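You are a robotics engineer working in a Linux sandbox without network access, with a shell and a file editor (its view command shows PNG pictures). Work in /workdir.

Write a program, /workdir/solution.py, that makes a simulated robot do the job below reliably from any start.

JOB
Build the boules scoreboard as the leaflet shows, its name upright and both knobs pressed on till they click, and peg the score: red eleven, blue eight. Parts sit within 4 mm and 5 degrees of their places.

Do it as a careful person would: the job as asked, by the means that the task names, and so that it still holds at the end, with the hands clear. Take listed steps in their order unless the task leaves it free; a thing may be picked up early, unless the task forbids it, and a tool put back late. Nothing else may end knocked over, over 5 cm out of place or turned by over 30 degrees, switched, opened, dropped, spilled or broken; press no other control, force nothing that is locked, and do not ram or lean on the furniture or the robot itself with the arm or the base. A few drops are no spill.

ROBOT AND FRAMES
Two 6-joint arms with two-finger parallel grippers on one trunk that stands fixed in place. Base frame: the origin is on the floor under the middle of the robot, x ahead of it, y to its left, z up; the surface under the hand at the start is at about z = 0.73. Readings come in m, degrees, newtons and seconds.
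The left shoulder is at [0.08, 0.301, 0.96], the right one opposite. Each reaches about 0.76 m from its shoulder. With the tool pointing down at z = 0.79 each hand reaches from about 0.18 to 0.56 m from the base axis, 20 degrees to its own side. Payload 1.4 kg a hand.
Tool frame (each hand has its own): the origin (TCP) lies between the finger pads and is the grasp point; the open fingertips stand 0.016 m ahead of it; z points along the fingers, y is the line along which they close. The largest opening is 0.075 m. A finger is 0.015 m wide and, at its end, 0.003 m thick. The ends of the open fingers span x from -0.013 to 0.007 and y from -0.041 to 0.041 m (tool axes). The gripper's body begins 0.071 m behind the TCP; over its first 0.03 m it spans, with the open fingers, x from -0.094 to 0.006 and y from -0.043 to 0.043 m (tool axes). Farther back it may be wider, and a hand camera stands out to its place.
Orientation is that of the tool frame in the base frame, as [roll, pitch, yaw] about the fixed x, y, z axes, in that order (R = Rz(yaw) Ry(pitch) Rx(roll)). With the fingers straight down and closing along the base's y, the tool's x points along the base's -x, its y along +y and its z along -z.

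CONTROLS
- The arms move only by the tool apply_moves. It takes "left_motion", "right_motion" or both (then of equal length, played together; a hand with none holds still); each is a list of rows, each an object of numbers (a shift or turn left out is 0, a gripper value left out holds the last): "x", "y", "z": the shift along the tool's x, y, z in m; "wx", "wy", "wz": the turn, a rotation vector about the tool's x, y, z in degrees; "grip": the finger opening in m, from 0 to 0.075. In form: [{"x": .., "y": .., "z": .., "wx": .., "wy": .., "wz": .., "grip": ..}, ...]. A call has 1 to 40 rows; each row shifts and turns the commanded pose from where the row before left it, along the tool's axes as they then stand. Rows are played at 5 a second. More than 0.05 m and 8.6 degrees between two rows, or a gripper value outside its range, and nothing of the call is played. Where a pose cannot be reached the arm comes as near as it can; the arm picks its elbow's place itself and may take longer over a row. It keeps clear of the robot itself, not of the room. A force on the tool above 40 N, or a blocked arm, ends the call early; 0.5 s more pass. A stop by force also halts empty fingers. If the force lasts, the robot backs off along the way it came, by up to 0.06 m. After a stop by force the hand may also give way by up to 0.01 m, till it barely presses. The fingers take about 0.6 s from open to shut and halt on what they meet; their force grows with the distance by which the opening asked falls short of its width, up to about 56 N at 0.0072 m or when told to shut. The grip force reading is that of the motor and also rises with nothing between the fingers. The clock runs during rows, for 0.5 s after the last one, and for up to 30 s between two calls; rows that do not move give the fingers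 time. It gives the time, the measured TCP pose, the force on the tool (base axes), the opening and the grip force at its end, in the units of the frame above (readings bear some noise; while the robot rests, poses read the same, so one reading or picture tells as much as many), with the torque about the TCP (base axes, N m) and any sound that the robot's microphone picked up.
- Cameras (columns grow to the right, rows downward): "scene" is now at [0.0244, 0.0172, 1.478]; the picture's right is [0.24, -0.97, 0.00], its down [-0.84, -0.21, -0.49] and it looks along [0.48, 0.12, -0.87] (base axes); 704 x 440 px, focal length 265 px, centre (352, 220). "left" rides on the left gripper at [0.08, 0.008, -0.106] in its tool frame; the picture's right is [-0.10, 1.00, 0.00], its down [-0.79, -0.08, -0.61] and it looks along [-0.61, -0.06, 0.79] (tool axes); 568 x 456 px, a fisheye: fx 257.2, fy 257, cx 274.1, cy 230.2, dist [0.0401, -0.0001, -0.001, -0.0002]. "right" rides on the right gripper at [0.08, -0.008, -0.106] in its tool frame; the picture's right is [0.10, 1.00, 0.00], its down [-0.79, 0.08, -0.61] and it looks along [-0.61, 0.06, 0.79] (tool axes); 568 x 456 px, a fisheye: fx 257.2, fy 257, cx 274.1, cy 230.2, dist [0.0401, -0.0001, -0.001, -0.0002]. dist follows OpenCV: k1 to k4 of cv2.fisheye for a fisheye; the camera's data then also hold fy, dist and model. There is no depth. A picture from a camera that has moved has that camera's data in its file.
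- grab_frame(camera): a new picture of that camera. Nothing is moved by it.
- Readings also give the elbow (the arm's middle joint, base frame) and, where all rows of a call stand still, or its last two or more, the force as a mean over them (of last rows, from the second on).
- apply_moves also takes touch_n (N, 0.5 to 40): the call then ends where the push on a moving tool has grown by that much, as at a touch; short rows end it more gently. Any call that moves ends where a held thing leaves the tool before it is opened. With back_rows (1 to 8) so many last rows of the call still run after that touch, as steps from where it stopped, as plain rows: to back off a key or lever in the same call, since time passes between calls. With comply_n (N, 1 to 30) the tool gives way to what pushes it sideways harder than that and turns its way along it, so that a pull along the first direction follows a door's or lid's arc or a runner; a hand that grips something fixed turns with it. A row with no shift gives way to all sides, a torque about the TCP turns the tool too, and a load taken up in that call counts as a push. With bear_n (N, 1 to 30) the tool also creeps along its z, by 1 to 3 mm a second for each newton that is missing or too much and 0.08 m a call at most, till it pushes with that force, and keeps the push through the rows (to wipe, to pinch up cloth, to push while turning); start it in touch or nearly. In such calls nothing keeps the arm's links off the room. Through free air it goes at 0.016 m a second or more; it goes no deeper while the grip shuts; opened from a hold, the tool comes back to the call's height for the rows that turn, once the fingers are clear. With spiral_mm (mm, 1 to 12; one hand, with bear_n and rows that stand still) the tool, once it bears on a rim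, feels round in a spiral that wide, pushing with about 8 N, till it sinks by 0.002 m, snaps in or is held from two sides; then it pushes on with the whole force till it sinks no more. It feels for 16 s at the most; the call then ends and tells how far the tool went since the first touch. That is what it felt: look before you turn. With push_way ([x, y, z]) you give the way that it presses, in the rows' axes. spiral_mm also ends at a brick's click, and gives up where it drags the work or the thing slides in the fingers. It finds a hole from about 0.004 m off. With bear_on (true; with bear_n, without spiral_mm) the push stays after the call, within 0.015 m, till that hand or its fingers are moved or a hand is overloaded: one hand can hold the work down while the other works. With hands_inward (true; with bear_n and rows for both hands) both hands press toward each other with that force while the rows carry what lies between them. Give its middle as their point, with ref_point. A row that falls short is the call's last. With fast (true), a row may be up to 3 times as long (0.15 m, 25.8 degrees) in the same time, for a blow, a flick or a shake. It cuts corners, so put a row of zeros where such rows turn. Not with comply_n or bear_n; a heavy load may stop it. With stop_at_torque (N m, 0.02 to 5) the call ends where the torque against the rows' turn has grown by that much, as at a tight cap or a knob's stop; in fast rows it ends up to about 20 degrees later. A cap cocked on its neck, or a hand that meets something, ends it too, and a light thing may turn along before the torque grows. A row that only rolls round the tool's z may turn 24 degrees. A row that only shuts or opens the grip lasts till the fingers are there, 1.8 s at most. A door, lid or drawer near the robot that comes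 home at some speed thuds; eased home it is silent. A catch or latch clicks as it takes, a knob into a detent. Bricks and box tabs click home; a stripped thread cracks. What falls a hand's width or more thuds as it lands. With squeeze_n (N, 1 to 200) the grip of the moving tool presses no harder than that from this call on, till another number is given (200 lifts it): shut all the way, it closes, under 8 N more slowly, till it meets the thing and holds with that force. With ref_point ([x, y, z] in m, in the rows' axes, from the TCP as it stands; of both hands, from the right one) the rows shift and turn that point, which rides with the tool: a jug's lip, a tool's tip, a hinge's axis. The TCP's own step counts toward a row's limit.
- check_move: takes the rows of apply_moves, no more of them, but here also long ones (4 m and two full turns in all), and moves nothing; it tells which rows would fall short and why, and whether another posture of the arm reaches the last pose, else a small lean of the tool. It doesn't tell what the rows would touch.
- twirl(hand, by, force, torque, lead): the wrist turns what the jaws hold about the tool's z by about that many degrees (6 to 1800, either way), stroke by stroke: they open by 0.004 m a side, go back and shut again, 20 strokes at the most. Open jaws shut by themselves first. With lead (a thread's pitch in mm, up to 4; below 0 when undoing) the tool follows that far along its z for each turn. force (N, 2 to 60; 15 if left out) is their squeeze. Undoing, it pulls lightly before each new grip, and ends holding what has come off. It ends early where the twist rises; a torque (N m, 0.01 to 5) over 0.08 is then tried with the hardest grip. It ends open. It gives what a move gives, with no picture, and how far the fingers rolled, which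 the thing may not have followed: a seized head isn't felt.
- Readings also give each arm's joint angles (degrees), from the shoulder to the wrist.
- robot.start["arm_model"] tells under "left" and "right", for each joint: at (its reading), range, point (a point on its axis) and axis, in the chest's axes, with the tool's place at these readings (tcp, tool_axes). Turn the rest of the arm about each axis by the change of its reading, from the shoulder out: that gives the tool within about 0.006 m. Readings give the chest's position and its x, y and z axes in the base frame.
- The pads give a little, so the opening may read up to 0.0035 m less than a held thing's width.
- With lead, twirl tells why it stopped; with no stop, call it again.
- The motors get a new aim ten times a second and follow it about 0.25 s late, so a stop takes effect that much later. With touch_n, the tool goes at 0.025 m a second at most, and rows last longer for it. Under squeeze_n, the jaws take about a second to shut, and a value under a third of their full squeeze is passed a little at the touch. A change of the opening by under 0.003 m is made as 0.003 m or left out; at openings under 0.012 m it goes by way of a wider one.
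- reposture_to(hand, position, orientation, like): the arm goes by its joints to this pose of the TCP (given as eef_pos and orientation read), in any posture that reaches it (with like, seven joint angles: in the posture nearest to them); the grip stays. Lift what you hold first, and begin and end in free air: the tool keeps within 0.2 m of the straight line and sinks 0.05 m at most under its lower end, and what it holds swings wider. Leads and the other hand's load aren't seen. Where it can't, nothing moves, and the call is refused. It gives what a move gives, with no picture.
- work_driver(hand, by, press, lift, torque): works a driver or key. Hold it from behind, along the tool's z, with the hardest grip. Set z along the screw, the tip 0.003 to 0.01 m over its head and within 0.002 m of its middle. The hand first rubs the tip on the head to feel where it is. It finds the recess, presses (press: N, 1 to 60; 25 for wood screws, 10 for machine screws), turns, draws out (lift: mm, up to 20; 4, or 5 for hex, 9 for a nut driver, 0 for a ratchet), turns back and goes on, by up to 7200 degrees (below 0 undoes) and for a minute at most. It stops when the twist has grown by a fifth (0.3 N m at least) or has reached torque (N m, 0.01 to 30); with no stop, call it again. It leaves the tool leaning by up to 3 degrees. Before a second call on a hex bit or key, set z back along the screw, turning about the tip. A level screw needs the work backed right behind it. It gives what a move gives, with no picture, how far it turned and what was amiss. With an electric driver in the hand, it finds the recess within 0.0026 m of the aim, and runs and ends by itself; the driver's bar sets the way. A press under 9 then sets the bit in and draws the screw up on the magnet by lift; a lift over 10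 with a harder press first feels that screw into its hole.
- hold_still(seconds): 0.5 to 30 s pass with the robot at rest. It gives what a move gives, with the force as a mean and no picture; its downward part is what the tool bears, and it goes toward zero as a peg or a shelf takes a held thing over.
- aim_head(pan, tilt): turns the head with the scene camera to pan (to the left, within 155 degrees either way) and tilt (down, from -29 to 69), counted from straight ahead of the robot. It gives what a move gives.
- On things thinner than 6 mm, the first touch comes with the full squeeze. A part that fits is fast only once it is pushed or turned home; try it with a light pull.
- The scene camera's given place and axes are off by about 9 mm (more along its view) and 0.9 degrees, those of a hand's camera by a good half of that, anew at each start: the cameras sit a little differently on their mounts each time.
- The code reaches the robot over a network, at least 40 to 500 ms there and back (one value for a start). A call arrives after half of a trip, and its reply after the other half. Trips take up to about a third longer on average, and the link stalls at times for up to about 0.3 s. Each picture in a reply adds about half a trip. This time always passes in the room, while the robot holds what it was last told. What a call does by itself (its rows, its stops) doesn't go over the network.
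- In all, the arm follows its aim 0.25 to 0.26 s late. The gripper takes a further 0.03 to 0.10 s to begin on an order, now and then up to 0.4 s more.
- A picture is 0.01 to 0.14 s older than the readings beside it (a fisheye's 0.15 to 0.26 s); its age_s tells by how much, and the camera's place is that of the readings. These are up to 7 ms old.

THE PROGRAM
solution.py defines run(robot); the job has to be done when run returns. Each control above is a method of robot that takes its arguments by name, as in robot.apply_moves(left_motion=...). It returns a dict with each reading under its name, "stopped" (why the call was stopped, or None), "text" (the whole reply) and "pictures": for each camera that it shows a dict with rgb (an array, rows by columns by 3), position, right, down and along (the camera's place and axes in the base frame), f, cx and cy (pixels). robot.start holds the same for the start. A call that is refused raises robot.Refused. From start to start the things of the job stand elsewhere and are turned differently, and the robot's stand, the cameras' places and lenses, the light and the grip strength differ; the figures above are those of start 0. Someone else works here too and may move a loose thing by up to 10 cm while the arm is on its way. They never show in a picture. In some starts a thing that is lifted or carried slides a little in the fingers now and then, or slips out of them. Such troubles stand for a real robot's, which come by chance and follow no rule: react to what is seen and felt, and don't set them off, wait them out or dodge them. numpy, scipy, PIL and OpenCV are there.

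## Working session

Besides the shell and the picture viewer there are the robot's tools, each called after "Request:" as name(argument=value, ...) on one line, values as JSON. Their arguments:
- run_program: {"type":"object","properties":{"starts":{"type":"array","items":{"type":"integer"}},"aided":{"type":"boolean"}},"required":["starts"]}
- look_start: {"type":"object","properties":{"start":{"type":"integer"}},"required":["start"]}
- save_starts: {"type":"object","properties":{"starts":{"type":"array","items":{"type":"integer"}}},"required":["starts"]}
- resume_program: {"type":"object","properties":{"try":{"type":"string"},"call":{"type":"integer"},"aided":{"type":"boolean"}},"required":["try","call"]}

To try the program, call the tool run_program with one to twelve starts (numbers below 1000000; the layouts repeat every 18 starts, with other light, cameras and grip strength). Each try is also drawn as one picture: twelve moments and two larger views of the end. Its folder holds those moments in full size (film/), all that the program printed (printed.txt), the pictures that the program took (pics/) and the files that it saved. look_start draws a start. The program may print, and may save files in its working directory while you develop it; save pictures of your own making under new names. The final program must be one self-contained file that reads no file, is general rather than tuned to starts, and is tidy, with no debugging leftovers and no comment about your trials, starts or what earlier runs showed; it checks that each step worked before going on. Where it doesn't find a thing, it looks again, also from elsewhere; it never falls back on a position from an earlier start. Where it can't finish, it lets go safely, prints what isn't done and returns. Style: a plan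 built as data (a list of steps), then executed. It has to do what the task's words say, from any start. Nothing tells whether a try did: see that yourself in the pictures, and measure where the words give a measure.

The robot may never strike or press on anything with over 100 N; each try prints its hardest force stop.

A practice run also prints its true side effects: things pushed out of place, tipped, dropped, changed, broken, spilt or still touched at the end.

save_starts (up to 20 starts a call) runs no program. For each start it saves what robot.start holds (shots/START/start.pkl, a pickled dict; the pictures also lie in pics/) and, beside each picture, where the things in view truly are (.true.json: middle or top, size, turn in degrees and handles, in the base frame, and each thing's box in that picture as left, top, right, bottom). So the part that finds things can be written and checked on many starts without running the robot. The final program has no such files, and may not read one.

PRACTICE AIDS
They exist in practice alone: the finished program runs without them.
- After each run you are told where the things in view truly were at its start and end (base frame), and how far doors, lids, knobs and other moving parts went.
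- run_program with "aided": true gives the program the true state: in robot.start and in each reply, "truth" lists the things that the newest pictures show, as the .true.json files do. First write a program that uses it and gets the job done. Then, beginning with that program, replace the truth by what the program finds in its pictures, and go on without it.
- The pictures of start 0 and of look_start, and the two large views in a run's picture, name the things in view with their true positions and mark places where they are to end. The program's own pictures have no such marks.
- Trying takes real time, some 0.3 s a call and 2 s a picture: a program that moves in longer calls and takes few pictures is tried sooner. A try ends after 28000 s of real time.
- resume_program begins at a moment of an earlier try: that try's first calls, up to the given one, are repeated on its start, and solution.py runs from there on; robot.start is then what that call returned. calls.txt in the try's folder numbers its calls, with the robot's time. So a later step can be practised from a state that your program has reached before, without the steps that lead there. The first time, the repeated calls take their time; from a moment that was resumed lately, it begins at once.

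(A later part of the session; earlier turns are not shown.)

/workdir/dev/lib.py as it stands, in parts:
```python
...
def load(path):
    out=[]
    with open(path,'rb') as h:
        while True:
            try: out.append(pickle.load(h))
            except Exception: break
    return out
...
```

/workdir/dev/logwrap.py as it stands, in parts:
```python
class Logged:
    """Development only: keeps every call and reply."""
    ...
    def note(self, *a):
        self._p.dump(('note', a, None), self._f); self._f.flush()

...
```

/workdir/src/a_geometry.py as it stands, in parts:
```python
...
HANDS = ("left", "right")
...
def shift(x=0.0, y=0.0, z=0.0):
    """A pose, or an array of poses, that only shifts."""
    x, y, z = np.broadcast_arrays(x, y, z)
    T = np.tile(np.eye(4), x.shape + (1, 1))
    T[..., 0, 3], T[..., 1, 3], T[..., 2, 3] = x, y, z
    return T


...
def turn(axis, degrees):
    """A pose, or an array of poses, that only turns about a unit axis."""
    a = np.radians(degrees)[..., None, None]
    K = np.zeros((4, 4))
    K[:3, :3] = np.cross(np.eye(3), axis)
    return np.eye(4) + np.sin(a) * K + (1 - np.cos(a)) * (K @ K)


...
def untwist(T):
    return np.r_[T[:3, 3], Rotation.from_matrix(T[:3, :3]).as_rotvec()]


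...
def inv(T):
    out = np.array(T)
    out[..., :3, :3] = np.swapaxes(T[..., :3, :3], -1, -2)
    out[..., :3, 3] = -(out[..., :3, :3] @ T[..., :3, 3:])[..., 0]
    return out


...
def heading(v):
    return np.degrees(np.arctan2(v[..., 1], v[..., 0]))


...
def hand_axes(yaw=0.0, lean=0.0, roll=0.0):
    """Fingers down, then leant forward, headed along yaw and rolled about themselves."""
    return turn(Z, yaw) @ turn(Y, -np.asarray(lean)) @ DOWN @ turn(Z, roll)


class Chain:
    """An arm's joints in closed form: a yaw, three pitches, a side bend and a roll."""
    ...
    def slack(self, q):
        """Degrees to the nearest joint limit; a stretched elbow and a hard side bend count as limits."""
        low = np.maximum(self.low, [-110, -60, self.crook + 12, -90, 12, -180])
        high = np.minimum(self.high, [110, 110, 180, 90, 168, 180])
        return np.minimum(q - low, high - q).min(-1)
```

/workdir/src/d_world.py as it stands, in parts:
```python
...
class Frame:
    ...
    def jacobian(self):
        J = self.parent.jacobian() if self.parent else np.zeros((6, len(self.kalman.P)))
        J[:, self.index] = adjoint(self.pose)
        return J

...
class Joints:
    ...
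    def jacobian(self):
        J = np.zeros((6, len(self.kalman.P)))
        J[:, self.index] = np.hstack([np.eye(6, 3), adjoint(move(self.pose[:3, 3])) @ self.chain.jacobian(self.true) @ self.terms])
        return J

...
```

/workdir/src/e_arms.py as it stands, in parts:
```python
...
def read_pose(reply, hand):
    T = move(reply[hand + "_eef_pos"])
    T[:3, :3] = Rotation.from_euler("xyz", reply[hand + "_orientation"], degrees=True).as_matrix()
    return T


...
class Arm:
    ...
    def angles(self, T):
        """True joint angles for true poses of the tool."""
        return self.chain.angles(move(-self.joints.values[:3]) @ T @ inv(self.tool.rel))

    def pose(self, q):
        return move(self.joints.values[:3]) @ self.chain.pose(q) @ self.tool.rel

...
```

```bash
cd /workdir; cat src/e_arms.py; cat dev/logwrap.py dev/survey.py dev/w.py dev/lib.py
```

```text
# ---------------------------------------------------------------- the arms

def read_pose(reply, hand):
    T = move(reply[hand + "_eef_pos"])
    T[:3, :3] = Rotation.from_euler("xyz", reply[hand + "_orientation"], degrees=True).as_matrix()
    return T


def hand_spheres(gap):
    """Spheres round the fingers, the palm and the camera, in the tool's frame."""
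    rows = []
    for (z, far, thick), side in itertools.product(FINGER_PROFILE, (-1, 1)):
        rows += [(x, side * (gap / MM + thick) / 2, z, thick / 2) for x in np.linspace(far + thick / 2, 8 - thick / 2, 3)]
    rows += [(x, y, -85, 24) for x in (-73, -43, -13) for y in (-23, 0, 23)]
    rows += [(-44, 0, z, 38) for z in (-125, -155, -185)]
    rows += [(x, 0, -122, 19) for x in (5, 30, 55)] + [(86, y, -117, 21) for y in (-7, 7)]
    return np.array(rows) * MM


class Arm:
    """An arm with its hand and camera. Friction holds each joint short of its command, which leads it by as much."""
    FRICTION = np.array([0.25, 0.45, 0.45, 0.35, 0.28, 0.3])

    def __init__(self, kalman, start, hand):
        self.hand, self.chain = hand, Chain(start, hand)
        self.order = self.chain.angles(read_pose(start, hand))
        self.leads = np.array([-self.FRICTION, self.FRICTION])
        self.joints = Joints(kalman, self.chain, self.order)
        self.jitter = Frame(kalman, self.joints)
        self.tool = Frame(kalman, self.jitter, covariance=spread(0.8, 0.25))
        mount = CAMERA_MOUNTS[hand]
        self.camera = Frame(kalman, self.tool, mount, spread((5, 2.5, 5), 0.35, inv(mount)))
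        self.jaws = Body(kalman, "jaws", Kind(jaw_shape(hand), "dark", [], SAME))
        self.jaws.parent, self.load = self.tool, None
        self.read(start)

    def read(self, reply):
        self.joints.read(self.chain.angles(read_pose(reply, self.hand)))
        self.jitter.settle(self.joints, np.eye(4), spread(0.12, 0.04))
        self.gap = reply[self.hand + "_finger_gap"]

    @property
    def q(self):
        return self.joints.true

    def angles(self, T):
        """True joint angles for true poses of the tool."""
        return self.chain.angles(move(-self.joints.values[:3]) @ T @ inv(self.tool.rel))

    def pose(self, q):
        return move(self.joints.values[:3]) @ self.chain.pose(q) @ self.tool.rel

    def polar(self, outward, radius, z, lean, roll=0.0):
        """Joint angles for a place round the arm's base, turned outward from straight ahead."""
        return self.angles(shift(*self.chain.base[:2]) @ turn(Z, -self.chain.side * outward) @ shift(radius, 0, z)
                           @ hand_axes(0, lean, roll))

    def spheres(self, q, hand, as_read=False):
        """Centres and radii along the arm, from the shoulder to the given spheres of the hand."""
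        shoulder, elbow, end, wrist, tool = self.chain.links(q + (self.joints.q - self.q) * as_read)
        parts = [(shoulder, [(0, 0, z, 0.052) for z in np.linspace(0, self.chain.upper, 6)]),
                 (elbow, [(x, 0, 0, 0.05) for x in np.linspace(0.05, self.chain.fore, 5)]),
                 (end, [(self.chain.neck, 0, z, 0.038) for z in (0.025, 0.065)]), (tool, hand)]
        centres = np.concatenate([apply(T, np.array(rows)[:, :3]) for T, rows in parts], -2)
        return centres + self.joints.values[:3] * (not as_read), np.concatenate([np.array(rows)[:, 3] for _, rows in parts])

    def solids(self):
        """What of the arm can hide things from a camera."""
        shoulder, elbow, end, _, _ = move(self.joints.values[:3]) @ np.array(self.chain.links(self.q))
        return ([(LIMB, shoulder @ turn(Y, -90)), (LIMB, elbow), (WRIST, end), (PALM, self.tool.pose)]
                + [(shape, self.tool.pose @ shift(y=side * self.gap / 2)) for side, shape in FINGERS.items()])

    def orders(self, path):
        """The commands that make the joints follow a path of true angles."""
        orders, last, lead = [], self.joints.q, self.order - self.joints.q
        for q in path:
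            q = self.joints.reading_for(q)
            moves = np.abs(q - last) > 0.025
            lead = np.where(moves, np.where(q > last, self.leads[1], self.leads[0]), lead)
            last = np.where(moves, q, last)
            orders.append(last + lead)
        return orders

    def learn(self, order):
        """Notes by how much the command led the joints that were just driven on in free air."""
        lead, step = self.order - self.joints.q, self.order - order
        for way, sign in enumerate((-1, 1)):
            driven = (sign * step > 0.02) & (sign * (lead - self.leads.mean(0)) > 0)
            self.leads[way, driven] = np.clip(lead, -1.6, 1.6)[driven]

    def rows(self, orders):
        rows = []
        for order in orders:
            step = untwist(inv(self.chain.pose(self.order)) @ self.chain.pose(order))
            rows.append(dict(zip(("x", "y", "z", "wx", "wy", "wz"), np.r_[step[:3], np.degrees(step[3:])].tolist())))
            self.order = order
        return rows


# ---------------------------------------------------------------- the table as it is known

LOOSE = spread((12, 12, 0.2), (0.1, 0.1, 12))
NUDGED = spread((4, 4, 0.1), (0.05, 0.05, 4))


def spun_level(body, pose):
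    """A round thing's pose, spun about its axis so that its x lies level."""
    if len(body.kind.twins) < len(ROUND):
        return pose
    if body.kind is KINDS["jack"]:
        return move(pose[:3, 3])
    return pose @ turn(Z, heading(pose[2, :2]) + 90) if abs(pose[2, 2]) < 0.9 else pose


class World:
    """The robot's link, its cameras and all things on the table."""

    def __init__(self, robot):
        self.robot, self.kalman, self.whites = robot, Filter(), {}
        self.arms = [Arm(self.kalman, robot.start, hand) for hand in HANDS]
        self.cameras = {arm.hand: arm.camera for arm in self.arms}
        self.cameras["scene"] = Frame(self.kalman, None, Picture(robot.start["pictures"]["scene"]).given, spread((6, 6, 9), 0.7))
        self.things = {name: Body(self.kalman, name, KINDS[kind]) for name, kind in PARTS.items()}
        for name, place in IN_HOLDER.items():
            self.things[name].settle(self.things["holder"], move(np.array(place) * MM), spread((1, 0.6, 0.4), (1, 0.5, 0.5)))
        for hand in HANDS:
            self.track(View(self, self.cameras[hand], robot.start["pictures"][hand]))

    def known(self):
        return [body for body in self.things.values() if body.known]

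    def family(self, body):
        return [body] + [other for other in self.things.values() if other is not body and other.rides_on(body)]

    def call(self, control, **arguments):
        reply = getattr(self.robot, control)(**arguments)
        for arm in self.arms:
            arm.read(reply)
        return reply

    def hides(self, eye, points, but=()):
        solids = [(body.shape, body.pose, 0.0005) for body in self.known() if body not in but]
        solids += [(shape, T, 0.0015) for shape, T in [(TRUNK, np.eye(4))] + self.arms[0].solids() + self.arms[1].solids()]
        hidden = np.zeros(len(points), bool)
        for shape, T, grow in solids:
            T = inv(T)
            hidden |= shape.hides(apply(T, eye), apply(T, points), grow)
        return hidden

    def look(self, *cameras):
        """New pictures, with all known things matched in them."""
        self.call("hold_still", seconds=0.5)
        pictures = [self.robot.grab_frame(camera=camera)["pictures"][camera] for camera in cameras]
        views = [View(self, self.cameras[camera], data) for camera, data in zip(cameras, pictures)]
        for body in self.things.values():
            body.fits = []
        for view in views:
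            self.track(view)
        return views

    def track(self, view):
        for arm in self.arms:
            if view.camera is arm.camera and arm.gap > OPEN - 0.001 and not arm.load:
                self._follow(view, arm.jaws)
        # The clearest things come first, since each one tells better where the camera is.
        fits = [(view.fit(body), body) for body in self.known()]
        for _, body in sorted([pair for pair in fits if pair[0]], key=lambda pair: -pair[0].merit):
            self._follow(view, body)

    def _follow(self, view, body):
        fit = view.fit(body)
        if fit is None or fit.length < 20:
            return
        if body.known and fit.length > 50 and (fit.quality < 0.55 or fit.surprise > 20):
            shifted = self._leeway(body)
            other = view.fit(body, shifted)
            if other and other.quality > max(fit.quality + 0.1 * (fit.surprise <= 20) - 0.02, 0.5) and other.surprise < 16:
                body.loosen(shifted)
                fit = other
        body.fits.append(fit)
        if fit.quality > GOOD - 0.07 and fit.surprise < 30:
            trust = 0.05 if body.kind is KINDS["leaflet"] else float(ramp(fit.quality, 0.25, 0.6))
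            self.kalman.update(view.coupling(body), trust * fit.H, trust * fit.b)

    def _leeway(self, body):
        """How a thing may have shifted unseen."""
        if body.parent is None:
            R = np.kron(np.eye(2), body.pose[:3, :3].T)
            return R @ NUDGED @ R.T
        return spread(1.5, 2) if isinstance(body.parent, Body) else spread((4, 0.5, 4), (1, 8, 1), inv(body.rel))

    def lay(self, body, pose, covariance):
        """Takes a thing to lie on the table in a pose, with a covariance in the table's axes."""
        R = np.kron(np.eye(2), pose[:3, :3].T)
        body.settle(None, pose, R @ covariance @ R.T)

    def confirmed(self, body):
        """Whether the newest pictures showed it where it is thought to be; None if they couldn't show it."""
        fits = [fit for fit in body.fits if fit.length > 25]
        return sum(fit.merit for fit in fits) > 0 if fits else None

    def _seeds(self, view, body, rest, near):
        """Poses on the table where the picture has the thing's stuff in the thing's size."""
        pitch = 0.003
        outline = apply(rest, corners(*body.shape.blocks[0]))
        half, height = np.abs(outline[:, :2]).max(0), 0.7 * outline[:, 2].max() + 0.3 * outline[:, 2].min()
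        x, y = np.meshgrid(np.arange(0.0, 0.9, pitch), np.arange(-0.55, 0.85, pitch))
        points = np.dstack([x, y, np.full(x.shape, TABLE + height)])
        pixels = view.pixels(points)
        stuff, plain, dark = (sample(view.picture.likeness(cue), pixels) for cue in (body.kind.cue, "plain", "dark"))
        if body.kind.cue in SHADES:
            disc = cv2.getStructuringElement(cv2.MORPH_ELLIPSE, (2 * int(half.min() / pitch) + 11,) * 2)
            stuff = np.minimum(cv2.morphologyEx(stuff, cv2.MORPH_TOPHAT, disc), 1) * np.maximum(plain, 0.5)
        elif body.kind.cue == "brown":
            stuff *= ramp(dark, 0.5, 1.5)
        u, v = np.meshgrid(*[span(norm(half) + 0.012, pitch)] * 2)
        yaws = np.arange(0, 180, 15) if half.max() > 0.02 else np.zeros(1)
        scores = []
        for yaw in np.radians(yaws):
            out = np.maximum(np.abs(u * math.cos(yaw) + v * math.sin(yaw)) - half[0], np.abs(v * math.cos(yaw) - u * math.sin(yaw)) - half[1])
            inside, rim = out < -0.001, (out > 0.003) & (out < 0.012)
            scores.append(cv2.filter2D(stuff, -1, inside / inside.sum() - rim / rim.sum()) * cv2.filter2D(plain + 0.5, -1, rim / rim.sum()))
        best = np.max(scores, 0) * view.picture.shows(pixels) * (np.hypot(x - near[0], y - near[1]) < near[2])
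        size = 2 * int(max(half.min(), 0.012) / pitch) + 1
        rows, columns = np.nonzero((best == cv2.dilate(best, np.ones((size, size)))) & (best > 0.15))
        spots = points[rows, columns]
        reach = np.min([norm(spots[:, :2] - arm.chain.base[:2], axis=1) for arm in self.arms], 0)
        free = view.sees(spots) & (reach < 0.7 + 0.15 * (not body.kind.grips)) & ((spots[:, 0] > 0.17) | (np.abs(spots[:, 1]) > 0.45))
        ways = (0, 180) if len(yaws) > 1 else (0,) if abs(rest[2, 2]) > 0.9 else range(0, 360, 60)
        return [shift(spots[k, 0], spots[k, 1], TABLE) @ turn(Z, yaws[np.argmax(scores, 0)[rows[k], columns[k]]] + way) @ rest
                for k in np.argsort(-best[rows, columns] * free)[:min(free.sum(), 8 if len(ways) == 1 else 4)] for way in ways]

    def search(self, body, views, near=(0.4, 0.1, 1.0), rests=1):
        """Looks for a thing anywhere on the table near a place (x, y, radius); whether it was found."""
        family, found = self.family(body), []
        before = body.parent, body.rel, body.known
        for member in family:
            member.known = False
        seeds = [(view, pose) for view in views for rest in body.kind.rests[:rests] for pose in self._seeds(view, body, rest, near)]
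        for member in family:
            member.known = True
        body.parent = None
        for view, pose in seeds:
            R = np.kron(np.eye(2), pose[:3, :3].T)
            body.rel = pose
            wide = spread((5, 5, 0.2), (0.1, 0.1, 20)) if norm(np.ptp(body.shape.blocks[0], axis=0)) < 0.06 else LOOSE
            fit = view.match(body, pose, R @ wide @ R.T)
            if fit and fit.quality > GOOD - 0.07:
                body.rel = pose @ twist(fit.shift)
                if not self.crowded(body, body.rel, -0.004):
                    fits = [other.match(member, member.pose, spread(1.5, 1)) for other in views for member in family]
                    found.append((sum(fit.merit for fit in fits if fit), body.rel))
        merit, pose = max(found, key=lambda pair: pair[0], default=(0, None))
        self.found = sorted(found, key=lambda pair: -pair[0])
        if merit < 0.05 * math.sqrt(norm(np.ptp(body.shape.blocks[0], axis=0)) / MM) ** 1.3:
            body.parent, body.rel = before[:2]
            for member in family:
                member.known = False
            return False
        self.lay(body, pose, LOOSE if body.kind.shape.blocks[0][1][0] > 0.05 else spread((8, 8, 0.2), (0.5, 0.5, 10)))
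        for member in family:
            member.fits = []
            for view in views:
                self._follow(view, member)
        return True

    def crowded(self, body, poses, margin, others=None):
        """Whether a thing in these poses comes nearer than a margin to others."""
        spheres = body.shape.spheres()
        others = [other for other in self.known() if not other.rides_on(body)] if others is None else others
        blocks = [(other.pose, *block) for other in others for block in other.shape.blocks]
        return distances(apply(poses, spheres[:, :3]), spheres[:, 3], blocks) < margin


def distances(centres, radii, blocks):
    """For each set of spheres, the least gap to any of the blocks (pose, low, high), up to 5 cm."""
    points, sizes = centres.reshape(-1, 3), np.broadcast_to(radii, centres.shape[:-1]).ravel()
    gaps = np.full(len(points), 0.05)
    for T, low, high in blocks:
        middle, half = apply(T, (low + high) / 2), (high - low) / 2
        extent = np.abs(T[:3, :3]) @ half + 0.05
        k = np.nonzero(points[:, 2] - sizes < middle[2] + extent[2])[0]
        k = k[(np.abs(points[k, :2] - middle[:2]) - sizes[k, None] < extent[:2]).all(1)]
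        if len(k):
            out = np.abs((points[k] - middle) @ T[:3, :3]) - half
            gaps[k] = np.minimum(gaps[k], norm(np.maximum(out, 0), axis=1) + np.minimum(out.max(1), 0) - sizes[k])
    return gaps.reshape(centres.shape[:-1]).min(-1)


class Logged:
    """Development only: keeps every call and reply."""
    def __init__(self, robot):
        import pickle
        self._r, self._f, self._p = robot, open('log.pkl', 'wb'), pickle
        self.start, self.Refused = robot.start, robot.Refused
        self.n = 0
        self._p.dump(('start', {}, robot.start), self._f)

    def note(self, *a):
        self._p.dump(('note', a, None), self._f); self._f.flush()

    def __getattr__(self, name):
        def call(**kw):
            self.n += 1
            try:
                r = getattr(self._r, name)(**kw)
            except self.Refused as e:
                self._p.dump((name, kw, {'refused': str(e)}), self._f)
                raise
            self._p.dump((name, kw, r), self._f); self._f.flush()
            return r
        return call

def read_pose(r, hand):
    T = move(r[hand+'_eef_pos']); T[:3,:3] = Rotation.from_euler('xyz', r[hand+'_orientation'], degrees=True).as_matrix(); return T

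class S:
    def __init__(s, robot):
        s.r = Logged(robot); s.ch = {h: Chain(robot.start, h) for h in HANDS}
        s.cmd = {h: read_pose(robot.start, h) for h in HANDS}
        s.q = {h: s.ch[h].angles(s.cmd[h]) for h in HANDS}
    def go(s, goals, grips={}):
        n = 1
        for h, q in goals.items():
            P = s.ch[h].pose(np.linspace(s.q[h], q, 30)); 
            L = norm(np.diff(P[:,:3,3],axis=0),axis=1).max()*29; A = max(np.degrees(norm(untwist(inv(a)@b)[3:])) for a,b in zip(P,P[1:]))*29
            n = max(n, int(np.ceil(L/0.04)), int(np.ceil(A/7.5)))
        kw = {}
        for h, q in goals.items():
            rows = []
            for T in s.ch[h].pose(np.linspace(s.q[h], q, n+1)[1:]):
                e = untwist(inv(s.cmd[h])@T); s.cmd[h] = T
                rows.append(dict(zip(('x','y','z','wx','wy','wz'), map(float, np.r_[e[:3], np.degrees(e[3:])]))))
            if h in grips: rows[0]['grip'] = grips[h]
            kw[h+'_motion'] = rows; s.q[h] = np.array(q, float)
        r = s.r.apply_moves(**kw)
        if r['stopped']: print('STOP', r['stopped'])
        s.r.note('cmd', dict(s.q))
    def shot(s, *cams):
        s.r.hold_still(seconds=0.5)
        return [s.r.grab_frame(camera=c) for c in cams]
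    def polar(s, h, yaw, r, z, lean, roll=0):
        b = s.ch[h].base
        return s.ch[h].angles(shift(b[0], b[1]) @ turn(Z, yaw) @ shift(r, 0, z) @ hand_axes(0, lean, roll))
    def close(s, h, p, zmin, leans, others):
        b = s.ch[h].base; yaw = heading(np.array(p)-b); best = None
        for lean in leans:
          for d in (0.2,0.23,0.26,0.3,0.35):
            for off in (-0.5,-0.35):
                R = hand_axes(yaw, lean); dirn = R[:3,:3] @ unit(np.array([-0.61,0,0.79]) + off*np.array([-0.79,0,-0.61]))
                T = move(np.array(p) - d*dirn - R[:3,:3]@[0.08,0,-0.106]) @ R
                q = s.ch[h].angles(T); pts = apply(T, corners((-0.094,-0.06,-0.25),(0.1,0.06,-0.07)))
                tip = T[:3,3]
                if s.ch[h].slack(q) > 3 and tip[2] > zmin and np.all((pts[:,0] > 0.19)|(pts[:,2] > 0.93)) and (tip[0]>0.2 or tip[2]>0.93) and all(tip[2]>o[2] or norm(tip[:2]-o[:2])>o[3] for o in others):
                    return q

def run(robot):
    s = S(robot)
    s.go({h: s.polar(h, heading(s.cmd[h][:3,3]-s.ch[h].base), 0.2, 0.99, 10) for h in HANDS})
    park = {'left': s.polar('left', 80, 0.2, 0.99, 10), 'right': s.polar('right', -80, 0.2, 0.99, 10)}
    s.go(park)
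    truth = s.shot('scene')[0]['truth']
    th = truth['things'] if isinstance(truth, dict) else truth
    s.go({'left': s.polar('left', 40, 0.27, 1.02, 25, 0), 'right': s.polar('right', 5, 0.3, 1.02, 30, 0)}); s.shot('left', 'right')
    s.go({'left': s.polar('left', 0, 0.3, 1.02, 35, 30), 'right': s.polar('right', 40, 0.3, 1.02, 30, -25)}, {'left':0.03,'right':0.03}); s.shot('left', 'right')
    s.go({'left': s.polar('left', -40, 0.27, 1.0, 20, -20), 'right': s.polar('right', 0, 0.25, 1.02, 20, 0)}, {'left':0.0,'right':0.0}); s.shot('left')
    others = [np.r_[t['centre'][:2], 0.93, 0.14] for t in th if t['name']=='slate'] + [np.r_[t['centre'][:2], 1.03, 0.2] for t in th if 'leaflet' in t['name']]
    s.go({h: s.q[h] for h in HANDS}, {'left':0.075,'right':0.075})
    for t in th:
        if t['name']=='name bar':
            q = s.close('left', t['centre'], 0.83, (35,25,15,5), others)
            if q is not None:
                s.go({'left': q}); s.shot('left')
    s.go({'left': s.polar('left', heading(s.ch['left'].pose(s.q['left'])[:3,3]-s.ch['left'].base), 0.25, 1.0, 20)})
    s.go({'left': park['left']})
    pegs = sorted([t for t in th if t['name']=='score peg'], key=lambda t: t['centre'][1])
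    q = s.close('right', pegs[0]['centre'], 0.82, (15,5,-5,25), others)
    if q is not None:
        s.go({'right': s.polar('right', heading(np.array(pegs[0]['centre'])-s.ch['right'].base), 0.27, 1.0, 20)})
        s.go({'right': q}); s.shot('right')
import os
os.environ['OMP_NUM_THREADS']=os.environ['OPENBLAS_NUM_THREADS']='1'
from lib import *
cv2.setNumThreads(1)
for f in sorted(glob.glob('/workdir/src/[a-z]_*.py')): exec(compile(open(f).read(),f,'exec'))
def lying(x,y,yaw,z,c,cx=0): return shift(x,y,z)@turn(Z,yaw)@turn(X,-90)@shift(x=-cx,z=-c)
def place(t):
    n=t['name']; x,y,z=t['centre']; yaw=t['yaw']
    if n=='red score post': return 'red',lying(x,y,yaw,.739,.0885,.003)
    if n=='blue score post': return 'blue',lying(x,y,yaw,.739,.0885,-.003)
    if n=='score peg': return 'peg',lying(x,y,yaw,.737,-.001)
    if 'leaflet' in n: return 'leaflet',shift(x,y,.73)@turn(Z,yaw)@shift(y=-.096)
    k={'scoreboard foot':'foot','name bar':'bar','ball knob':'knob','slate holder':'holder','slate':'slate','chalk stick':'chalk','jack ball':'jack'}.get(n)
    return k,shift(x,y,t['foot_top_z'][0]+.015*(k=='jack'))@turn(Z,yaw)
def overlay(v,bodies=None,sc=2,crop=None,up=True):
    im=cv2.resize(v.picture.rgb.astype(np.uint8),None,fx=sc,fy=sc,interpolation=cv2.INTER_CUBIC)
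    for b in v.world.known() if bodies is None else bodies:
        M=inv(v.camera.pose)@b.pose; rows=v._outline(b,M)
        for a,c in zip(v.picture.project(apply(M,rows[:,:3])),rows[:,3]):
            cv2.circle(im,(int(((a[0]+0.5)*sc-0.5)*8),int(((a[1]+0.5)*sc-0.5)*8)),5,(0,255,0) if c else (0,255,255),-1,cv2.LINE_AA,3)
    if crop: im=im[int(crop[1]*sc):int(crop[3]*sc),int(crop[0]*sc):int(crop[2]*sc)]
    return im[::-1,::-1].copy() if v.picture.bend is not None and up else im
class Stub:
    def __init__(s,start): s.start=start
def truth_world(i):
    start,P,T=survey(i); w=World(Stub(start)); free=dict(w.things)
    for t in sorted(T,key=lambda t:t['name']!='slate holder'):
        k,p=place(t); n=[n for n in free if PARTS[n]==k][0]; b=free.pop(n)
        if b.parent is None: w.lay(b,p,spread((1,1,.1),(.05,.05,.7)))
        b.known=True
    return w,P,T
def replay(i,hook):
    w,P,T=truth_world(i)
    for cam,p,r in P:
        for a in w.arms: a.read(r)
        v=View(w,w.cameras[cam],p); w.track(v); hook(w,cam,v)
    return w
def rect(v,T,xr,yr,res,step=0.02):
    xs=np.arange(xr[0],xr[1],res); ys=np.arange(yr[1],yr[0],-res)
    G=np.stack(list(np.meshgrid(xs,ys))+[np.zeros((len(ys),len(xs)))],-1)
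    im=Image.fromarray(cv2.remap(v.picture.rgb,v.pixels(apply(T,G.reshape(-1,3))).reshape(len(ys),-1,2).astype(np.float32),None,cv2.INTER_CUBIC).clip(0,255).astype(np.uint8)); d=ImageDraw.Draw(im)
    for x in np.arange(np.ceil(xr[0]/step),xr[1]/step)*step:
        u=(x-xr[0])/res; d.text((u+1,0),'%d'%round(x*1000),fill=(255,0,255))
        for y in np.arange(np.ceil(yr[0]/step),yr[1]/step)*step:
            t=(yr[1]-y)/res; d.line([u-2,t,u+2,t],fill=(0,255,0)); d.line([u,t-2,u,t+2],fill=(0,255,0))
    for y in np.arange(np.ceil(yr[0]/step),yr[1]/step)*step: d.text((0,(yr[1]-y)/res-5),'%d'%round(y*1000),fill=(255,0,255))
    return im
import pickle, glob, sys, json, time
import numpy as np, cv2
from PIL import Image, ImageDraw
np.set_printoptions(precision=4,suppress=True,linewidth=200)
def load(path):
    out=[]
    with open(path,'rb') as h:
        while True:
            try: out.append(pickle.load(h))
            except Exception: break
    return out
def survey(i):
    L=load(f'/workdir/survey/{i}/log.pkl'); out=[]; last=L[0][2]; truth={}
    for n,a,r in L:
        if r and 'left_eef_pos' in r: last=r
        if n=='grab_frame': out.append((a['camera'],r['pictures'][a['camera']],last))
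        if r and r.get('truth'):
            th=r['truth']['things'] if isinstance(r['truth'],dict) else r['truth']
            for t in th: truth[(t['name'],tuple(t['centre']))]=t
    return L[0][2],out,list(truth.values())
def hstack(ims,out='a.png',cols=None,labels=None):
    cols=cols or len(ims)
    ims=[Image.fromarray(np.ascontiguousarray(i)) if isinstance(i,np.ndarray) else i for i in ims]
    w=max(i.width for i in ims);h=max(i.height for i in ims)
    W=Image.new('RGB',(w*cols,h*((len(ims)+cols-1)//cols)))
    for k,i in enumerate(ims):
        W.paste(i,(w*(k%cols),h*(k//cols)))
        if labels: ImageDraw.Draw(W).text((w*(k%cols)+2,h*(k//cols)+2),str(labels[k]),fill=(255,0,255))
    W.save('/workdir/pics/'+out)
```

```bash
cd /workdir; ls pics runs runs/* | head -120; cat dev/t.py; cat dev/mont.py
```

```text
pics:
a.png
b.png
sc0.png
sc1.png
sc2.png

runs:
002_start1
003_start1
004_start1
005_start0
005_start2
006_start1
006_start3
006_start4
006_start5
006_start6
006_start7
006_start8
006_start9
007_start10
007_start11
007_start12
007_start13
007_start14
007_start15
007_start16
007_start17

runs/002_start1:
pics

runs/003_start1:
calls.txt
film
film.png
pics
printed.txt
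solution.py

runs/004_start1:
calls.txt
film
film.png
log.pkl
pics
printed.txt
solution.py

runs/005_start0:
calls.txt
film
film.png
log.pkl
pics
printed.txt
solution.py

runs/005_start2:
calls.txt
film
film.png
log.pkl
pics
printed.txt
solution.py

runs/006_start1:
calls.txt
film
film.png
log.pkl
pics
printed.txt
solution.py

runs/006_start3:
calls.txt
film
film.png
log.pkl
pics
printed.txt
solution.py

runs/006_start4:
calls.txt
film
film.png
log.pkl
pics
printed.txt
solution.py

runs/006_start5:
calls.txt
film
film.png
log.pkl
pics
printed.txt
solution.py

runs/006_start6:
calls.txt
film
film.png
log.pkl
pics
printed.txt
solution.py

runs/006_start7:
calls.txt
film
film.png
log.pkl
pics
printed.txt
from w import *
from multiprocessing import Pool
def err(b,pose,T):
    c=[(norm(apply(p,b.shape.middle)-apply(pose,b.shape.middle))*1000,p) for k,p in map(place,T) if k==PARTS[b.name]]
    if not c: return -1,0
    d,p=min(c,key=lambda x:x[0]); return d,min(np.degrees(norm(untwist(inv(p)@pose@tw)[3:])) for tw in b.kind.twins)
def job(i):
    start,P,T=survey(i); w=World(Stub(start)); out=f'{i}:'
    cam,p,r=P[0]
    for a in w.arms: a.read(r)
    v=View(w,w.cameras[cam],p); t=time.time()
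    for n,b in w.things.items():
        if n in IN_HOLDER: continue
        ok=w.search(b,[v]); E=[(m,)+err(b,p,T) for m,p in w.found]
        tr=max([m for m,d,a in E if d<30 and a<25],default=0); fa=max([m for m,d,a in E if not(d<30 and a<25)],default=0)
        out+=f' {n.split()[-1] if "post" not in n else n[0]}{"" if ok else "?"}{"!!" if fa>tr and ok else ""} {tr:.1f}/{fa:.1f}'
    return out+f' {time.time()-t:.0f}s'
if __name__=='__main__':
    for o in Pool(2).map(job,range(18)): print(o)
#!/usr/bin/env python3
"""mont.py out cols scale files...  (hand pictures are turned upright)"""
import sys
from PIL import Image, ImageDraw
out,cols,sc=sys.argv[1],int(sys.argv[2]),float(sys.argv[3])
ims=[]
for f in sys.argv[4:]:
    crop=None
    if '@' in f:
        f,c=f.split('@'); crop=tuple(map(int,c.split(',')))
    im=Image.open(f).convert('RGB')
    if crop: im=im.crop(crop)
    if f.endswith(('_left.png','_right.png')): im=im.rotate(180)
    im=im.resize((int(im.width*sc),int(im.height*sc)),Image.LANCZOS)
    ImageDraw.Draw(im).text((2,2),f.split('/')[-1],fill=(255,0,255))
    ims.append(im)
w=max(i.width for i in ims);h=max(i.height for i in ims)
W=Image.new('RGB',(w*min(cols,len(ims)),h*((len(ims)+cols-1)//cols)))
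for k,i in enumerate(ims): W.paste(i,(w*(k%cols),h*(k//cols)))
W.save(out if '/' in out else '/workdir/pics/'+out)
```

View /workdir/start0/pics/000_scene.png

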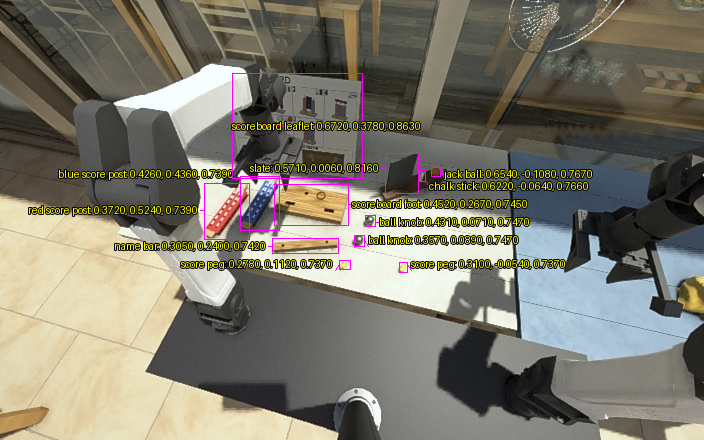

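```bash
cd /workdir/dev; cat > k.py <<'E'
from w import *
R={h:[] for h in HANDS}
for i in range(18):
    L=load(f'/workdir/survey/{i}/log.pkl'); st=L[0][2]; ch={h:Chain(st,h) for h in HANDS}; cmd=None; out={h:[] for h in HANDS}
    for n,a,r in L:
        if n=='note' and a[0]=='cmd': cmd=a[1]
        if r and any('reach' in k for k in r): break
        if n=='hold_still' and cmd:
            for h in HANDS:
                q=ch[h].angles(read_pose(r,h)); J=ch[h].jacobian(q)*180/np.pi
                w=np.r_[r.get(h+'_mean force',r[h+'_force']),r[h+'_moment']]
                out[h].append(np.r_[cmd[h]-q,J.T@w])
    for h in HANDS:
        A=np.array(out[h]); R[h].append(A)
    if i<3: print(np.array(out['left']).round(2))
for h in HANDS:
    A=np.vstack(R[h])
    for j in range(6):
        p=np.polyfit(A[:,j],A[:,6+j],1); print(h,j,'Nm/deg',p.round(3),'corr',np.corrcoef(A[:,j],A[:,6+j])[0,1].round(2), 'per start', np.array([np.polyfit(a[:,j],a[:,6+j],1)[0] for a in R[h]]).round(2)[:10])
E
python k.py
```

```text
[[ 0.05  0.35 -0.46 -0.39 -0.17  0.15  0.13  0.21  0.69  0.42 -0.11  0.02]
 [-0.05  0.24 -0.54 -0.3  -0.   -0.22 -0.19  0.48  1.07  0.57  0.1  -0.06]
 [ 0.07 -0.47  0.31 -0.28  0.34 -0.5  -0.11 -0.4  -1.15 -0.68  0.05 -0.08]
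 [ 0.14  0.29 -0.25  0.14 -0.19  0.23 -0.11  0.42  1.19  0.66  0.17 -0.08]]
[[-0.58 -0.11  0.03  0.17 -0.45 -0.27  0.23 -0.25 -0.92 -0.53 -0.2   0.04]
 [ 0.19  0.23 -0.88 -0.05  0.11 -0.2  -0.1   0.37  0.97  0.6   0.07 -0.03]
 [ 0.05 -0.18  0.01 -0.39  0.21 -0.37 -0.05 -0.14 -0.58 -0.38 -0.03  0.01]
 [ 0.07  0.77 -1.2   0.77 -0.12 -0.02 -0.26  0.41  1.15  0.62  0.23 -0.1 ]]
[[-0.37  0.24 -0.4  -0.24 -0.15 -0.27  0.14  0.26  0.91  0.49 -0.1   0.04]
 [ 0.12  0.03 -0.17 -0.55  0.19  0.2  -0.18  0.29  0.79  0.5   0.11 -0.07]
 [ 0.15 -0.61  0.95 -0.86  0.29 -0.48 -0.34 -0.17 -0.69 -0.44  0.19 -0.04]
 [ 0.38  0.17 -0.12  0.17 -0.26  0.65 -0.2   0.41  1.08  0.63  0.2  -0.15]]
left 0 Nm/deg [-0.278 -0.045] corr -0.5 per start [ 0.45 -0.52 -0.54  0.02 -0.64 -0.28 -0.2  -0.59 -0.43 -0.55]
left 1 Nm/deg [ 0.289 -0.035] corr 0.33 per start [0.96 0.69 0.62 0.1  0.37 0.39 0.59 0.06 1.43 0.41]
left 2 Nm/deg [-1.37  -0.064] corr -0.83 per start [-2.54 -1.66 -1.31 -1.16 -1.52 -1.07 -0.95 -1.79 -2.67 -1.19]
left 3 Nm/deg [0.325 0.08 ] corr 0.24 per start [ 0.89  0.65  0.9  -0.07  0.41  0.74  0.99 -0.17  0.14  0.11]
left 4 Nm/deg [0.028 0.035] corr 0.06 per start [ 0.04  0.27  0.15 -0.1   0.07  0.24  0.22  0.3  -0.74  0.29]
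left 5 Nm/deg [-0.072 -0.024] corr -0.41 per start [ 0.06 -0.34 -0.13 -0.06 -0.28 -0.08 -0.11  0.09 -0.13 -0.02]
right 0 Nm/deg [-0.307 -0.015] corr -0.54 per start [-0.17 -0.68 -0.79 -0.28  0.02 -0.48 -0.15 -0.23 -0.57 -0.29]
right 1 Nm/deg [0.212 0.157] corr 0.27 per start [-0.44 -0.3   0.11  0.67 -0.27  0.63 -0.36  0.37  1.15 -0.01]
right 2 Nm/deg [-1.06   0.122] corr -0.71 per start [-1.83 -0.37 -0.52 -1.19 -0.57 -0.76 -0.72 -2.19 -3.82 -1.19]
right 3 Nm/deg [-0.035  0.163] corr -0.02 per start [ 0.02 -0.94 -0.5   0.8   0.05  1.11  0.06 -2.14 -2.68  0.11]
right 4 Nm/deg [ 0.112 -0.019] corr 0.41 per start [ 0.09  0.3   0.1   0.36  0.01  0.27  0.12  0.11 -0.17  0.03]
right 5 Nm/deg [-0.019  0.005] corr -0.15 per start [-0.06 -0.19 -0.09  0.02 -0.06  0.02 -0.05  0.1  -0.04 -0.06]
```

```bash
cd /workdir; cat > dev/selfmap.py <<'E'

def run(robot):
    r = Logged(robot); rng = np.random.default_rng(int(abs(robot.start['left_eef_pos'][0])*1e4))
    ch = {h: Chain(robot.start, h) for h in HANDS}
    def rows(h, q0, q1, n):
        P = ch[h].pose(np.linspace(q0, q1, n+1)); out = []
        for a, b in zip(P, P[1:]):
            e = untwist(inv(a)@b); out.append(dict(zip(('x','y','z','wx','wy','wz'), map(float, np.r_[e[:3], np.degrees(e[3:])]))))
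        return out
    def polar(h, o, rad, z, lean, roll=0, yaw=0):
        c = ch[h]; return c.angles(shift(*c.base[:2]) @ turn(Z, -c.side*o) @ shift(rad, 0, z) @ hand_axes(yaw, lean, roll))
    q = {h: ch[h].angles(read_pose(robot.start, h)) for h in HANDS}
    for goal in ({h: polar(h, -ch[h].side*heading(ch[h].pose(q[h])[:3,3]-ch[h].base), 0.22, 0.99, 10) for h in HANDS}, {'left': polar('left', 0, 0.3, 1.02, 30), 'right': polar('right', 80, 0.2, 0.99, 10)}):
        r.apply_moves(**{h+'_motion': rows(h, q[h], goal[h], 25) for h in HANDS}); q = goal
    n = 0
    while n < 350:
        g = polar('left', rng.uniform(-95, 100), rng.uniform(0.12, 0.48), rng.uniform(0.75, 1.1), rng.uniform(-45, 100), rng.uniform(-115, 115), rng.normal()*25)
        if ch['left'].slack(g) < 2: continue
        n += 1
        a = r.check_move(left_motion=rows('left', q['left'], g, 30))
        r.note('path', q['left'], g)
        if n < 12: print(a)
E
cat src/a_geometry.py > solution.py; sed -n 1,9p src/e_arms.py >> solution.py; cat dev/logwrap.py dev/selfmap.py >> solution.py; python -c "import solution"
```

```text
(no output)
```

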